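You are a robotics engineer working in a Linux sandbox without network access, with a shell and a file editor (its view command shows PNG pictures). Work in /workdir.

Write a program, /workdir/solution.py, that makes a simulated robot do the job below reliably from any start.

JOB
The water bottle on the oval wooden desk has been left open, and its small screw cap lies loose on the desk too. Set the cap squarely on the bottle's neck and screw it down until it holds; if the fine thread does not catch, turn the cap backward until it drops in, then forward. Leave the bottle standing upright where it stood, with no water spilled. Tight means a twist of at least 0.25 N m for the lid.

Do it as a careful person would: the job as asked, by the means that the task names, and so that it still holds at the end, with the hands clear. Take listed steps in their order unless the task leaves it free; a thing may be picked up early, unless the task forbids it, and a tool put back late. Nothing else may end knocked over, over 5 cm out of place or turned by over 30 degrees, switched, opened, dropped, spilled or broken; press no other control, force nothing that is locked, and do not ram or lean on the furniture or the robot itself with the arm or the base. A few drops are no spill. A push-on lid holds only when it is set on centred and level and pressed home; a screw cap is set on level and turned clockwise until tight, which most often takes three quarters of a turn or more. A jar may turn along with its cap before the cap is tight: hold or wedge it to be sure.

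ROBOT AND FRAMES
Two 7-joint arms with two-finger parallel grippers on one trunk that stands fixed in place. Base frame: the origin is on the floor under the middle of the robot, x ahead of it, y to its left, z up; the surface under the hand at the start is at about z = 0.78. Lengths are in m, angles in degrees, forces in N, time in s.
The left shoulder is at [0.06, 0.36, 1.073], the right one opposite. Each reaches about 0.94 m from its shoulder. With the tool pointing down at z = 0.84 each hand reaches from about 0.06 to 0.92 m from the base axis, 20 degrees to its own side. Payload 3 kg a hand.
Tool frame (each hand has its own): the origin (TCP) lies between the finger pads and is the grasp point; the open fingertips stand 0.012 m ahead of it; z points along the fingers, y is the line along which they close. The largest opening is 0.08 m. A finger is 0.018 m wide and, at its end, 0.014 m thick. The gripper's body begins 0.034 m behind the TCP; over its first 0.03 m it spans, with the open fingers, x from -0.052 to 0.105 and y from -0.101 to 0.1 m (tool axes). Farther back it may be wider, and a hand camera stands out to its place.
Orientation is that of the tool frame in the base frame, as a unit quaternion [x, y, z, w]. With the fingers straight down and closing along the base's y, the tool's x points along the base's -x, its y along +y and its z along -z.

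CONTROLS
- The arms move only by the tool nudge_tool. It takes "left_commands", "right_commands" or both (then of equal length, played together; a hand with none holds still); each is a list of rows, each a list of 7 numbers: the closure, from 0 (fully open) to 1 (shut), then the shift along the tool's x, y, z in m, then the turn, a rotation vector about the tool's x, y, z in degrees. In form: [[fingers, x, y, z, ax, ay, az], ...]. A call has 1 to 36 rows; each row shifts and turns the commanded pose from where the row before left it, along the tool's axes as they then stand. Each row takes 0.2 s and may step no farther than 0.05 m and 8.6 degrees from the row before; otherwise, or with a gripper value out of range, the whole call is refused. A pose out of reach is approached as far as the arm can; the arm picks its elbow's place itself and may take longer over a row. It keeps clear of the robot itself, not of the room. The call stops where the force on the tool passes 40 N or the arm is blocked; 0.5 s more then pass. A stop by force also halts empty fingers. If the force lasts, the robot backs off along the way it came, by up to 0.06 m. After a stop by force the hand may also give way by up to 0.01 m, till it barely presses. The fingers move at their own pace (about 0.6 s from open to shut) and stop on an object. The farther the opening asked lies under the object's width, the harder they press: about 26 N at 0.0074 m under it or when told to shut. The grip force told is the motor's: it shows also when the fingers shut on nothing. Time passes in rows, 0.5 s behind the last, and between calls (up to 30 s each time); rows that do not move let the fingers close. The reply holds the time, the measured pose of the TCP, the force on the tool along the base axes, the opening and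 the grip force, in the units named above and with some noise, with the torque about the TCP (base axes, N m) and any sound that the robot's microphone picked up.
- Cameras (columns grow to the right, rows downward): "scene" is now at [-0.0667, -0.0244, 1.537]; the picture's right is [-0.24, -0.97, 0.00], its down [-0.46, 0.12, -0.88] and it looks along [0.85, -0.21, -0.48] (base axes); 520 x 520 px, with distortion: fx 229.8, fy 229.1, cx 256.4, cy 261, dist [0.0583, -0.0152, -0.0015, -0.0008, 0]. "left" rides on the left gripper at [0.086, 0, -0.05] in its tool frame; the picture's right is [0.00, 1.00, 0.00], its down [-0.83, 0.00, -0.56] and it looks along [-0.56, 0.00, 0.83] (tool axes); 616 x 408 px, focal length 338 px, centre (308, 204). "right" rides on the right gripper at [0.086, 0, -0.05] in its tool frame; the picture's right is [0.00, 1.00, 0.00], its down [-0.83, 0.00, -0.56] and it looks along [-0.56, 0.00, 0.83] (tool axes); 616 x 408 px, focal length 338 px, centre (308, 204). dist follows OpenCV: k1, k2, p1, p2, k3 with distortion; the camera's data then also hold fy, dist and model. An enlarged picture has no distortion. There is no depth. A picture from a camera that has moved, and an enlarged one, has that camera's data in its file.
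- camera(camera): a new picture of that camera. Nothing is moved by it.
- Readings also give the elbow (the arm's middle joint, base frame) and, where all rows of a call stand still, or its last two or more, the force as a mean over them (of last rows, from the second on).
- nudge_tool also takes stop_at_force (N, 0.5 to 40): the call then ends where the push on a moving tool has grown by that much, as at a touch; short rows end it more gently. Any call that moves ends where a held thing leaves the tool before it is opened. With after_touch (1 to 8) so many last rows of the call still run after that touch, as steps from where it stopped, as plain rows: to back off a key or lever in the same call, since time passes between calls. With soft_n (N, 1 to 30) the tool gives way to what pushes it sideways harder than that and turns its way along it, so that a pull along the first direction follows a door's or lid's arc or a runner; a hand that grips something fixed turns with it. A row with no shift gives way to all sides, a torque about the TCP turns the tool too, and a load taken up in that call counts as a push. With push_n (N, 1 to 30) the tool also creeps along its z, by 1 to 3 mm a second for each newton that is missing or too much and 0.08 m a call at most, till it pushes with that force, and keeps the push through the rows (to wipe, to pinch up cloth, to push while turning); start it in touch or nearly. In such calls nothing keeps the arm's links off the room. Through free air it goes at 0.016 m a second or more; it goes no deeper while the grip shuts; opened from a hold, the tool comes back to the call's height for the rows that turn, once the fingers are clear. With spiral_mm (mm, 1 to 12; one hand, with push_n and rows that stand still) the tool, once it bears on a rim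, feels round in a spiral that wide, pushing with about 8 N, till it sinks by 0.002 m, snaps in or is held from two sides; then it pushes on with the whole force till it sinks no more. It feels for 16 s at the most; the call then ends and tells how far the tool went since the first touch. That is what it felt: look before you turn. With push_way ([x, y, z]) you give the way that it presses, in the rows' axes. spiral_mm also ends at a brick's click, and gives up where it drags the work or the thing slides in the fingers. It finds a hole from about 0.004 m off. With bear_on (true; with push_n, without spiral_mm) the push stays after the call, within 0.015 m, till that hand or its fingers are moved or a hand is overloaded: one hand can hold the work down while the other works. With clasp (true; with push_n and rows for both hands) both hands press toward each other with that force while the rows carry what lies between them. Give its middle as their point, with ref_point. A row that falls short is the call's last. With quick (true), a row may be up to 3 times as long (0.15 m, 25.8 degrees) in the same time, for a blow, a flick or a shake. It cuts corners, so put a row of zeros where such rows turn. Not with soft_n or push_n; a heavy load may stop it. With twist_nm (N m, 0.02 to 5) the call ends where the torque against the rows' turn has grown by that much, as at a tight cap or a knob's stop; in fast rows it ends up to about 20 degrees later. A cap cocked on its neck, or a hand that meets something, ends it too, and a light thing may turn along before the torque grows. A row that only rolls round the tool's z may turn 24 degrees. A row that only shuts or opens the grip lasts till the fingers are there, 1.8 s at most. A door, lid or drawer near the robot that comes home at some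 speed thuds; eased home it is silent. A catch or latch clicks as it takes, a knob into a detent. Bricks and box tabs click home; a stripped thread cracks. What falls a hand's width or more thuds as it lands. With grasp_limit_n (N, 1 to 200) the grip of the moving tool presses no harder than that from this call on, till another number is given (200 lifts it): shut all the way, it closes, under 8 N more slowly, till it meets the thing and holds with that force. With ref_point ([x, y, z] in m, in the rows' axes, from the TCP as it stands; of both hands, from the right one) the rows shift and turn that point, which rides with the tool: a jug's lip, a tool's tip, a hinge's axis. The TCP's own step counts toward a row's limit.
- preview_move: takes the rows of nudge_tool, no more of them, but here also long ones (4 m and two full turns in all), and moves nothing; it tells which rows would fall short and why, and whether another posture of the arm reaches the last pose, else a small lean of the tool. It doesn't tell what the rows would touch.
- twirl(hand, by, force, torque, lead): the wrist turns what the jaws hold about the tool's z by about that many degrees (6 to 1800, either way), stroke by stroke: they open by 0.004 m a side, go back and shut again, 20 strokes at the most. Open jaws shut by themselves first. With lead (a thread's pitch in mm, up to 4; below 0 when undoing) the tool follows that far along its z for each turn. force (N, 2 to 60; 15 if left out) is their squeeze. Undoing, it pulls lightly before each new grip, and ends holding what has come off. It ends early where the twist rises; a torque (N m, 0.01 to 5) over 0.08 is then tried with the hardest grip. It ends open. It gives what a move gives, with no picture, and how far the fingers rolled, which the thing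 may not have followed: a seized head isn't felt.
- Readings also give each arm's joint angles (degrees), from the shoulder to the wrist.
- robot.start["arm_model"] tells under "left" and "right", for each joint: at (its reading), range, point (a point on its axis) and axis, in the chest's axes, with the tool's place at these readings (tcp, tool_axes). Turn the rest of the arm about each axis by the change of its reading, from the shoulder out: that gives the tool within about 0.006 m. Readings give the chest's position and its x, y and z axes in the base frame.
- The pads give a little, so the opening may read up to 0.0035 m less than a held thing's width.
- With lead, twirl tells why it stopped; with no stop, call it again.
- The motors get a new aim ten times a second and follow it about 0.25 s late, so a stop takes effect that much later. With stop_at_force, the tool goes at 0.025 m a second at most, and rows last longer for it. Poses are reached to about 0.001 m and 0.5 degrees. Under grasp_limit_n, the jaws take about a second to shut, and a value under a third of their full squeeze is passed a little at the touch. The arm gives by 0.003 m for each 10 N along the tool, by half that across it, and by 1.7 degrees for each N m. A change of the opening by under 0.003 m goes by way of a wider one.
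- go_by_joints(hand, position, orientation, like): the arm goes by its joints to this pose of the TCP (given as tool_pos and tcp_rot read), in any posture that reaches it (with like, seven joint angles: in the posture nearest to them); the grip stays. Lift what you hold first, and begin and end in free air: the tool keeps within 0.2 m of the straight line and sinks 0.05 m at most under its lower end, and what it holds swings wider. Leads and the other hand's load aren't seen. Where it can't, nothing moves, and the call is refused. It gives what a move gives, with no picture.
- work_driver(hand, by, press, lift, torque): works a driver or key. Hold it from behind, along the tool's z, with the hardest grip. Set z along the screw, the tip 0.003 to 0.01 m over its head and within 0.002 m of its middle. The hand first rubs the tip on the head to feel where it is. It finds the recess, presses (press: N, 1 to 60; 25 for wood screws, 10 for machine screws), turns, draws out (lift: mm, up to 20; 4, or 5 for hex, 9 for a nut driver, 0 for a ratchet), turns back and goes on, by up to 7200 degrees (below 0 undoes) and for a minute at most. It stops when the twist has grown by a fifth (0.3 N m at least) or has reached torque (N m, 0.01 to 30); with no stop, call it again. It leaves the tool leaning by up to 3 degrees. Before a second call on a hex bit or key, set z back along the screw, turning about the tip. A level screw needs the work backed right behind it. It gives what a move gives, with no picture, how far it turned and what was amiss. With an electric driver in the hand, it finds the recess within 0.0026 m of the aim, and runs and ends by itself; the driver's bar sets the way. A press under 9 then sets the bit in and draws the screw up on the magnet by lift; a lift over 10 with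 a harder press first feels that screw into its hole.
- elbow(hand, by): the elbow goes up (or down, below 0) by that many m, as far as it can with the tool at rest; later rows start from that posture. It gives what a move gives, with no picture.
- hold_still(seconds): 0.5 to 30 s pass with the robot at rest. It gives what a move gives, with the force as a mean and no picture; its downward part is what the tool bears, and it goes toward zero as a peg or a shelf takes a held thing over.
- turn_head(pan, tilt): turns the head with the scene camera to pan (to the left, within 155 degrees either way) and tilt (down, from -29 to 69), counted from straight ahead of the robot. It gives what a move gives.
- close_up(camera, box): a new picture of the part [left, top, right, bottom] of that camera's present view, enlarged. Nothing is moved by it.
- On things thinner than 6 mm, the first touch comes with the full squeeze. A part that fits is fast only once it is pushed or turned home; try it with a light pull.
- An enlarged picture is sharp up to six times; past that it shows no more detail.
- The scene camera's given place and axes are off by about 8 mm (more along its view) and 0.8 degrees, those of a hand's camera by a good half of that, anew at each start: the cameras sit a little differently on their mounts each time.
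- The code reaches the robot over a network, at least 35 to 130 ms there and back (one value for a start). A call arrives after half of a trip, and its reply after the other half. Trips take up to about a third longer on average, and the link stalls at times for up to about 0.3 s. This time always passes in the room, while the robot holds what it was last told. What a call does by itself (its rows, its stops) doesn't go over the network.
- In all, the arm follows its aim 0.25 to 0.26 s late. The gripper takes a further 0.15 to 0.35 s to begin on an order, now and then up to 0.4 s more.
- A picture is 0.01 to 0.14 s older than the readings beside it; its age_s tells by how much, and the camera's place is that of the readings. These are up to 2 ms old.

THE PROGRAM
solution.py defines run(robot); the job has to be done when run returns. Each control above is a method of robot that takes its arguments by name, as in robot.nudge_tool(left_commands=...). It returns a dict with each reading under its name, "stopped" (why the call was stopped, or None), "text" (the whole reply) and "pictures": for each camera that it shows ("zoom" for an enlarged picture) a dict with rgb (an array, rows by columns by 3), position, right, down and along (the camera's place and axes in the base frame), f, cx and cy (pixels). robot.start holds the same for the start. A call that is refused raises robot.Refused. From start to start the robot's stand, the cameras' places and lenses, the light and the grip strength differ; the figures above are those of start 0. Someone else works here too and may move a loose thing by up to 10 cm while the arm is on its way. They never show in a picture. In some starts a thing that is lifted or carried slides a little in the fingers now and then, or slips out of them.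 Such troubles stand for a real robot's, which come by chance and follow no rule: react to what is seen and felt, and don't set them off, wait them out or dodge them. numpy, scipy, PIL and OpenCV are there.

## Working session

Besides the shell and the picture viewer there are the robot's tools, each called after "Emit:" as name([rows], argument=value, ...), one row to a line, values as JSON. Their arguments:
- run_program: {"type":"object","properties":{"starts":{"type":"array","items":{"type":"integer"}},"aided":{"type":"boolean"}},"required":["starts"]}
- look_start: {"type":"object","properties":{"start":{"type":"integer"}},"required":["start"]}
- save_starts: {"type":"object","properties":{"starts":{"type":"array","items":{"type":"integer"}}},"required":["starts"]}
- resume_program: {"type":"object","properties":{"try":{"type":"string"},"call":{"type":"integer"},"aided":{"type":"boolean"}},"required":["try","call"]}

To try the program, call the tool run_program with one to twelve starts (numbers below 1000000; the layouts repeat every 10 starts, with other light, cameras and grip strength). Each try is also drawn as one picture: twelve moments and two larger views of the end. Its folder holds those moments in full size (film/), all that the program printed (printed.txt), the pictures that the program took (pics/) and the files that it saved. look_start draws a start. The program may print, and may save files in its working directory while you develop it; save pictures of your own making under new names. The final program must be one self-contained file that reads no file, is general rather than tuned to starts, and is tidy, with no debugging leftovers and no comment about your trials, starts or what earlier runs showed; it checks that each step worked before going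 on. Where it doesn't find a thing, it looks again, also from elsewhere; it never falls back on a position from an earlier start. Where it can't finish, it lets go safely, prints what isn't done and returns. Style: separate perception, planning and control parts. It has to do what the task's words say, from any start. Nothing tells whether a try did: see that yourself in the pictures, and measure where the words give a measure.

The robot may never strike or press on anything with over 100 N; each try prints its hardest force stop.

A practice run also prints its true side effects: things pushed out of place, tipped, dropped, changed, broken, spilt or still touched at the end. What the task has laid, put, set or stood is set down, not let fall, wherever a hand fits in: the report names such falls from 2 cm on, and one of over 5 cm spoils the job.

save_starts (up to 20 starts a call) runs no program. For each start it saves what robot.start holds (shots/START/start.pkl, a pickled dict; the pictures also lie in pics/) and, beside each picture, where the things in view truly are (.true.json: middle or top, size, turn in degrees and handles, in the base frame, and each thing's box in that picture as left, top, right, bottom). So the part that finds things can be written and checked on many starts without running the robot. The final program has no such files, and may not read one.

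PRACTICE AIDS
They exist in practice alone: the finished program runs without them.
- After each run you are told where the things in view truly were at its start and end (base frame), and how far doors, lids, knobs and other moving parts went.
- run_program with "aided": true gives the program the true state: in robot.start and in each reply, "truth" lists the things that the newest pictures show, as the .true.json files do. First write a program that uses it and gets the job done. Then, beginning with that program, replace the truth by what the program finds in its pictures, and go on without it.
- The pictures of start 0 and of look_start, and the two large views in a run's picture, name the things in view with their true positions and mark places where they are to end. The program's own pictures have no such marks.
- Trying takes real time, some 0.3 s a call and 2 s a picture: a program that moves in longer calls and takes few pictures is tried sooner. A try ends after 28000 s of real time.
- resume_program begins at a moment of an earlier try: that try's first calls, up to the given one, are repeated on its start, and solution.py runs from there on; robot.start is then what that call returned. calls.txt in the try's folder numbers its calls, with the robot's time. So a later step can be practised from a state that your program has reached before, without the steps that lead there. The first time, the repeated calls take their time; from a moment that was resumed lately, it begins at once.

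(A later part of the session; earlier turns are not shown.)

Emit:
run_program(starts=[76540,87651,98762,109873,210984,321095,432106,543217,654328,765439,876541,987652])

```text
start 76540: the program ran to its end; ended at 115 s after 66 calls; force stops 0; side effects: none; picture: runs/047_start76540/film.png
truly, at the start (base frame, m): water bottle middle [0.71, -0.05, 0.886], turned 0.0 degrees
truly, at the end (base frame, m): water bottle middle [0.71, -0.05, 0.886], turned -1.0 degrees; lid middle [0.71, -0.05, 0.99], turned -49.0 degrees
truly, parts that move: desk drawer slides from 0 (shut) to 300 (open) mm: 0 at the start, 0 to 0 on the way, 0 at the end; laptop lid turns from 0 (shut) to 125 (open) degrees: -0 at the start, -0 to -0 on the way, -0 at the end
Done: the cap is screwed down with 0.42 N m, and the bottle stands in its place.

start 87651: the program ran to its end; ended at 123 s after 68 calls; force stops 0; side effects: none; picture: runs/047_start87651/film.png
truly, at the start (base frame, m): water bottle middle [0.76, -0.1, 0.886], turned 0.0 degrees
truly, at the end (base frame, m): water bottle middle [0.76, -0.1, 0.886], turned -3.0 degrees; lid middle [0.76, -0.1, 0.99], turned -50.0 degrees
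truly, parts that move: desk drawer slides from 0 (shut) to 300 (open) mm: 0 at the start, 0 to 0 on the way, 0 at the end; laptop lid turns from 0 (shut) to 125 (open) degrees: -0 at the start, -0 to -0 on the way, -0 at the end
Done: the cap is screwed down with 0.41 N m, and the bottle stands in its place.

start 98762: the program ran to its end; ended at 122 s after 68 calls; force stops 0; side effects: none; picture: runs/047_start98762/film.png
truly, at the start (base frame, m): water bottle middle [0.71, -0.1, 0.886], turned 0.0 degrees
truly, at the end (base frame, m): water bottle middle [0.71, -0.1, 0.886], turned 0.0 degrees; lid middle [0.71, -0.1, 0.99], turned -49.0 degrees
truly, parts that move: desk drawer slides from 0 (shut) to 300 (open) mm: 0 at the start, 0 to 0 on the way, 0 at the end; laptop lid turns from 0 (shut) to 125 (open) degrees: -0 at the start, -0 to -0 on the way, -0 at the end
Done: the cap is screwed down with 0.40 N m, and the bottle stands in its place.

start 109873: the program ran to its end; ended at 127 s after 68 calls; force stops 0; side effects: none; picture: runs/047_start109873/film.png
truly, at the start (base frame, m): water bottle middle [0.71, -0.05, 0.886], turned 0.0 degrees; lid middle [0.68, 0.1, 0.786], turned 0.0 degrees
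truly, at the end (base frame, m): water bottle middle [0.709, -0.05, 0.886], turned -1.0 degrees; lid middle [0.709, -0.05, 0.99], turned -48.0 degrees
truly, parts that move: desk drawer slides from 0 (shut) to 300 (open) mm: 0 at the start, 0 to 0 on the way, 0 at the end; laptop lid turns from 0 (shut) to 125 (open) degrees: -0 at the start, -0 to -0 on the way, -0 at the end
Done: the cap is screwed down with 0.39 N m, and the bottle stands in its place.

start 210984: the program ran to its end; ended at 124 s after 69 calls; force stops 0; side effects: none; picture: runs/047_start210984/film.png
truly, at the start (base frame, m): water bottle middle [0.76, -0.1, 0.886], turned 0.0 degrees; lid middle [0.73, 0.05, 0.786], turned 0.0 degrees
truly, at the end (base frame, m): water bottle middle [0.761, -0.1, 0.886], turned 0.0 degrees; lid middle [0.761, -0.1, 0.99], turned -42.0 degrees
truly, parts that move: desk drawer slides from 0 (shut) to 300 (open) mm: 0 at the start, 0 to 0 on the way, 0 at the end; laptop lid turns from 0 (shut) to 125 (open) degrees: -0 at the start, -0 to -0 on the way, -0 at the end
Done: the cap is screwed down with 0.46 N m, and the bottle stands in its place.

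start 321095: the program ran to its end; ended at 122 s after 66 calls; force stops 0; side effects: none; picture: runs/047_start321095/film.png
truly, at the start (base frame, m): water bottle middle [0.71, -0.1, 0.886], turned 0.0 degrees
truly, at the end (base frame, m): water bottle middle [0.711, -0.101, 0.886], turned -2.0 degrees; lid middle [0.711, -0.101, 0.99], turned -51.0 degrees
truly, parts that move: desk drawer slides from 0 (shut) to 300 (open) mm: 0 at the start, 0 to 0 on the way, 0 at the end; laptop lid turns from 0 (shut) to 125 (open) degrees: -0 at the start, -0 to -0 on the way, -0 at the end
Done: the cap is screwed down with 0.41 N m, and the bottle stands in its place.

start 432106: the program ran to its end; ended at 119 s after 68 calls; force stops 0; side effects: none; picture: runs/047_start432106/film.png
truly, at the start (base frame, m): water bottle middle [0.71, -0.05, 0.886], turned 0.0 degrees; lid middle [0.68, 0.1, 0.786], turned 0.0 degrees
truly, at the end (base frame, m): water bottle middle [0.71, -0.051, 0.886], turned 0.0 degrees; lid middle [0.71, -0.051, 0.99], turned -52.0 degrees
truly, parts that move: desk drawer slides from 0 (shut) to 300 (open) mm: 0 at the start, 0 to 0 on the way, 0 at the end; laptop lid turns from 0 (shut) to 125 (open) degrees: -0 at the start, -0 to -0 on the way, -0 at the end
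Done: the cap is screwed down with 0.41 N m, and the bottle stands in its place.

start 543217: the program ran to its end; ended at 120 s after 67 calls; force stops 0; side effects: none; picture: runs/047_start543217/film.png
truly, at the start (base frame, m): water bottle middle [0.76, -0.1, 0.886], turned 0.0 degrees; lid middle [0.73, 0.05, 0.786], turned 0.0 degrees
truly, at the end (base frame, m): water bottle middle [0.76, -0.099, 0.886], turned -1.0 degrees; lid middle [0.76, -0.099, 0.99], turned -47.0 degrees
truly, parts that move: desk drawer slides from 0 (shut) to 300 (open) mm: 0 at the start, 0 to 0 on the way, 0 at the end; laptop lid turns from 0 (shut) to 125 (open) degrees: -0 at the start, -0 to -0 on the way, -0 at the end
Done: the cap is screwed down with 0.40 N m, and the bottle stands in its place.

start 654328: the program ran to its end; ended at 118 s after 69 calls; force stops 0; side effects: none; picture: runs/047_start654328/film.png
truly, at the start (base frame, m): water bottle middle [0.71, -0.1, 0.886], turned 0.0 degrees; lid middle [0.68, 0.05, 0.786], turned 0.0 degrees
truly, at the end (base frame, m): water bottle middle [0.71, -0.1, 0.886], turned -1.0 degrees; lid middle [0.71, -0.1, 0.99], turned -51.0 degrees
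truly, parts that move: desk drawer slides from 0 (shut) to 300 (open) mm: 0 at the start, 0 to 0 on the way, 0 at the end; laptop lid turns from 0 (shut) to 125 (open) degrees: -0 at the start, -0 to -0 on the way, -0 at the end
Done: the cap is screwed down with 0.41 N m, and the bottle stands in its place.

start 765439: the program ran to its end; ended at 120 s after 69 calls; force stops 0; side effects: none; picture: runs/047_start765439/film.png
truly, at the start (base frame, m): water bottle middle [0.71, -0.05, 0.886], turned 0.0 degrees
truly, at the end (base frame, m): water bottle middle [0.711, -0.049, 0.886], turned -1.0 degrees; lid middle [0.711, -0.049, 0.99], turned -50.0 degrees
truly, parts that move: desk drawer slides from 0 (shut) to 300 (open) mm: 0 at the start, 0 to 0 on the way, 0 at the end; laptop lid turns from 0 (shut) to 125 (open) degrees: -0 at the start, -0 to -0 on the way, -0 at the end
Done: the cap is screwed down with 0.40 N m, and the bottle stands in its place.

start 876541: the program ran to its end; ended at 120 s after 65 calls; force stops 0; side effects: none; picture: runs/047_start876541/film.png
truly, at the start (base frame, m): water bottle middle [0.76, -0.1, 0.886], turned 0.0 degrees
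truly, at the end (base frame, m): water bottle middle [0.761, -0.1, 0.886], turned -2.0 degrees; lid middle [0.761, -0.1, 0.99], turned -48.0 degrees
truly, parts that move: desk drawer slides from 0 (shut) to 300 (open) mm: 0 at the start, 0 to 0 on the way, 0 at the end; laptop lid turns from 0 (shut) to 125 (open) degrees: -0 at the start, -0 to -0 on the way, -0 at the end
Done: the cap is screwed down with 0.39 N m, and the bottle stands in its place.

start 987652: the program ran to its end; ended at 115 s after 68 calls; force stops 0; side effects: none; picture: runs/047_start987652/film.png
truly, at the start (base frame, m): water bottle middle [0.71, -0.1, 0.886], turned 0.0 degrees; lid middle [0.68, 0.05, 0.786], turned 0.0 degrees
truly, at the end (base frame, m): water bottle middle [0.712, -0.1, 0.886], turned -2.0 degrees; lid middle [0.712, -0.1, 0.99], turned -54.0 degrees
truly, parts that move: desk drawer slides from 0 (shut) to 300 (open) mm: 0 at the start, 0 to 0 on the way, 0 at the end; laptop lid turns from 0 (shut) to 125 (open) degrees: -0 at the start, -0 to -0 on the way, -0 at the end
Done: the cap is screwed down with 0.38 N m, and the bottle stands in its place.
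```

Emit:
run_program(starts=[1230,2341,3452,4563,5674,6785,7896,8907,9018,11129,22234,33348])

```text
start 1230: the program ran to its end; ended at 115 s after 66 calls; force stops 0; side effects: none; picture: runs/048_start1230/film.png
truly, at the start (base frame, m): water bottle middle [0.71, -0.05, 0.886], turned 0.0 degrees
truly, at the end (base frame, m): water bottle middle [0.708, -0.05, 0.886], turned -1.0 degrees; lid middle [0.708, -0.05, 0.99], turned -49.0 degrees
truly, parts that move: desk drawer slides from 0 (shut) to 300 (open) mm: 0 at the start, 0 to 0 on the way, 0 at the end; laptop lid turns from 0 (shut) to 125 (open) degrees: -0 at the start, -0 to -0 on the way, -0 at the end
Done: the cap is screwed down with 0.40 N m, and the bottle stands in its place.

start 2341: the program ran to its end; ended at 122 s after 67 calls; force stops 0; side effects: none; picture: runs/048_start2341/film.png
truly, at the start (base frame, m): water bottle middle [0.76, -0.1, 0.886], turned 0.0 degrees; lid middle [0.73, 0.05, 0.786], turned 0.0 degrees
truly, at the end (base frame, m): water bottle middle [0.759, -0.1, 0.886], turned -3.0 degrees; lid middle [0.759, -0.1, 0.99], turned -48.0 degrees
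truly, parts that move: desk drawer slides from 0 (shut) to 300 (open) mm: 0 at the start, 0 to 0 on the way, 0 at the end; laptop lid turns from 0 (shut) to 125 (open) degrees: -0 at the start, -0 to -0 on the way, -0 at the end
Done: the cap is screwed down with 0.39 N m, and the bottle stands in its place.

start 3452: the program ran to its end; ended at 122 s after 69 calls; force stops 0; side effects: none; picture: runs/048_start3452/film.png
truly, at the start (base frame, m): water bottle middle [0.71, -0.1, 0.886], turned 0.0 degrees; lid middle [0.68, 0.05, 0.786], turned 0.0 degrees
truly, at the end (base frame, m): water bottle middle [0.707, -0.102, 0.886], turned 0.0 degrees; lid middle [0.707, -0.102, 0.99], turned -53.0 degrees
truly, parts that move: desk drawer slides from 0 (shut) to 300 (open) mm: 0 at the start, 0 to 0 on the way, 0 at the end; laptop lid turns from 0 (shut) to 125 (open) degrees: -0 at the start, -0 to -0 on the way, -0 at the end
Done: the cap is screwed down with 0.48 N m, and the bottle stands in its place.

start 4563: the program ran to its end; ended at 116 s after 66 calls; force stops 0; side effects: none; picture: runs/048_start4563/film.png
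truly, at the start (base frame, m): water bottle middle [0.71, -0.05, 0.886], turned 0.0 degrees; lid middle [0.68, 0.1, 0.786], turned 0.0 degrees
truly, at the end (base frame, m): water bottle middle [0.711, -0.05, 0.886], turned -2.0 degrees; lid middle [0.711, -0.05, 0.99], turned -49.0 degrees
truly, parts that move: desk drawer slides from 0 (shut) to 300 (open) mm: 0 at the start, 0 to 0 on the way, 0 at the end; laptop lid turns from 0 (shut) to 125 (open) degrees: -0 at the start, -0 to -0 on the way, -0 at the end
Done: the cap is screwed down with 0.40 N m, and the bottle stands in its place.

start 5674: the program ran to its end; ended at 121 s after 68 calls; force stops 0; side effects: none; picture: runs/048_start5674/film.png
truly, at the start (base frame, m): water bottle middle [0.76, -0.1, 0.886], turned 0.0 degrees
truly, at the end (base frame, m): water bottle middle [0.759, -0.099, 0.886], turned -2.0 degrees; lid middle [0.759, -0.099, 0.99], turned -50.0 degrees
truly, parts that move: desk drawer slides from 0 (shut) to 300 (open) mm: 0 at the start, 0 to 0 on the way, 0 at the end; laptop lid turns from 0 (shut) to 125 (open) degrees: -0 at the start, -0 to -0 on the way, -0 at the end
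Done: the cap is screwed down with 0.39 N m, and the bottle stands in its place.

start 6785: the program ran to its end; ended at 117 s after 67 calls; force stops 0; side effects: none; picture: runs/048_start6785/film.png
truly, at the start (base frame, m): water bottle middle [0.71, -0.1, 0.886], turned 0.0 degrees
truly, at the end (base frame, m): water bottle middle [0.711, -0.1, 0.886], turned 0.0 degrees; lid middle [0.711, -0.1, 0.99], turned -47.0 degrees
truly, parts that move: desk drawer slides from 0 (shut) to 300 (open) mm: 0 at the start, 0 to 0 on the way, 0 at the end; laptop lid turns from 0 (shut) to 125 (open) degrees: -0 at the start, -0 to -0 on the way, -0 at the end
Done: the cap is screwed down with 0.39 N m, and the bottle stands in its place.

start 7896: the program ran to its end; ended at 115 s after 65 calls; force stops 0; side effects: none; picture: runs/048_start7896/film.png
truly, at the start (base frame, m): water bottle middle [0.71, -0.05, 0.886], turned 0.0 degrees
truly, at the end (base frame, m): water bottle middle [0.711, -0.051, 0.886], turned -3.0 degrees; lid middle [0.711, -0.051, 0.99], turned -48.0 degrees
truly, parts that move: desk drawer slides from 0 (shut) to 300 (open) mm: 0 at the start, 0 to 0 on the way, 0 at the end; laptop lid turns from 0 (shut) to 125 (open) degrees: -0 at the start, -0 to -0 on the way, -0 at the end
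Done: the cap is screwed down with 0.40 N m, and the bottle stands in its place.

start 8907: the program ran to its end; ended at 122 s after 68 calls; force stops 0; side effects: none; picture: runs/048_start8907/film.png
truly, at the start (base frame, m): water bottle middle [0.76, -0.1, 0.886], turned 0.0 degrees; lid middle [0.73, 0.05, 0.786], turned 0.0 degrees
truly, at the end (base frame, m): water bottle middle [0.76, -0.1, 0.886], turned -2.0 degrees; lid middle [0.76, -0.1, 0.99], turned -49.0 degrees
truly, parts that move: desk drawer slides from 0 (shut) to 300 (open) mm: 0 at the start, 0 to 0 on the way, 0 at the end; laptop lid turns from 0 (shut) to 125 (open) degrees: -0 at the start, -0 to -0 on the way, -0 at the end
Done: the cap is screwed down with 0.42 N m, and the bottle stands in its place.

start 9018: the program ran to its end; ended at 122 s after 68 calls; force stops 0; side effects: none; picture: runs/048_start9018/film.png
truly, at the start (base frame, m): water bottle middle [0.71, -0.1, 0.886], turned 0.0 degrees
truly, at the end (base frame, m): water bottle middle [0.71, -0.099, 0.886], turned 0.0 degrees; lid middle [0.71, -0.099, 0.99], turned -52.0 degrees
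truly, parts that move: desk drawer slides from 0 (shut) to 300 (open) mm: 0 at the start, 0 to 0 on the way, 0 at the end; laptop lid turns from 0 (shut) to 125 (open) degrees: -0 at the start, -0 to -0 on the way, -0 at the end
Done: the cap is screwed down with 0.41 N m, and the bottle stands in its place.

start 11129: the program ran to its end; ended at 119 s after 69 calls; force stops 0; side effects: none; picture: runs/048_start11129/film.png
truly, at the start (base frame, m): water bottle middle [0.71, -0.05, 0.886], turned 0.0 degrees
truly, at the end (base frame, m): water bottle middle [0.711, -0.048, 0.886], turned -3.0 degrees; lid middle [0.711, -0.048, 0.99], turned -52.0 degrees
truly, parts that move: desk drawer slides from 0 (shut) to 300 (open) mm: 0 at the start, 0 to 0 on the way, 0 at the end; laptop lid turns from 0 (shut) to 125 (open) degrees: -0 at the start, -0 to -0 on the way, -0 at the end
Done: the cap is screwed down with 0.39 N m, and the bottle stands in its place.

start 22234: the program ran to its end; ended at 118 s after 68 calls; force stops 0; side effects: none; picture: runs/048_start22234/film.png
truly, at the start (base frame, m): water bottle middle [0.76, -0.1, 0.886], turned 0.0 degrees
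truly, at the end (base frame, m): water bottle middle [0.763, -0.1, 0.886], turned -3.0 degrees; lid middle [0.763, -0.1, 0.99], turned -51.0 degrees
truly, parts that move: desk drawer slides from 0 (shut) to 300 (open) mm: 0 at the start, 0 to 0 on the way, 0 at the end; laptop lid turns from 0 (shut) to 125 (open) degrees: -0 at the start, -0 to -0 on the way, -0 at the end
Done: the cap is screwed down with 0.42 N m, and the bottle stands in its place.

start 33348: the program ran to its end; ended at 119 s after 68 calls; force stops 0; side effects: none; picture: runs/048_start33348/film.png
truly, at the start (base frame, m): water bottle middle [0.71, -0.1, 0.886], turned 0.0 degrees; lid middle [0.68, 0.05, 0.786], turned 0.0 degrees
truly, at the end (base frame, m): water bottle middle [0.711, -0.099, 0.886], turned -1.0 degrees; lid middle [0.711, -0.099, 0.99], turned -50.0 degrees
truly, parts that move: desk drawer slides from 0 (shut) to 300 (open) mm: 0 at the start, 0 to 0 on the way, 0 at the end; laptop lid turns from 0 (shut) to 125 (open) degrees: -0 at the start, -0 to -0 on the way, -0 at the end
Done: the cap is screwed down with 0.40 N m, and the bottle stands in its place.
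```

View /workdir/runs/047_start987652/film.png

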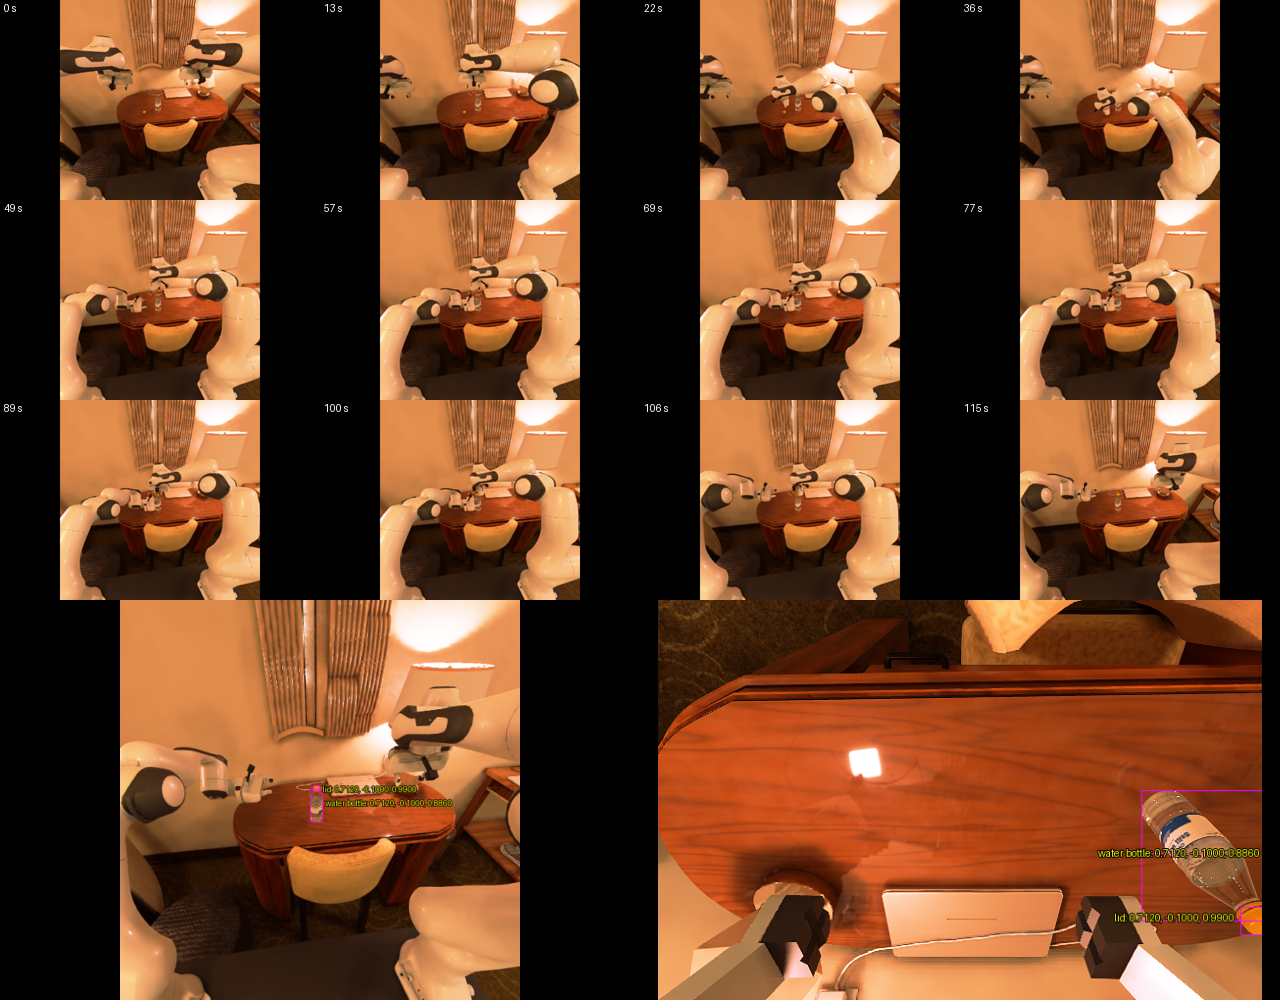

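```bash
cd /workdir; md5sum solution.py runs/047_start987652/solution.py; cp solution.py final_candidate.py
```

```text
8dbcb6ee29617fe3642721bdb6f8de37  solution.py
8dbcb6ee29617fe3642721bdb6f8de37  runs/047_start987652/solution.py
```

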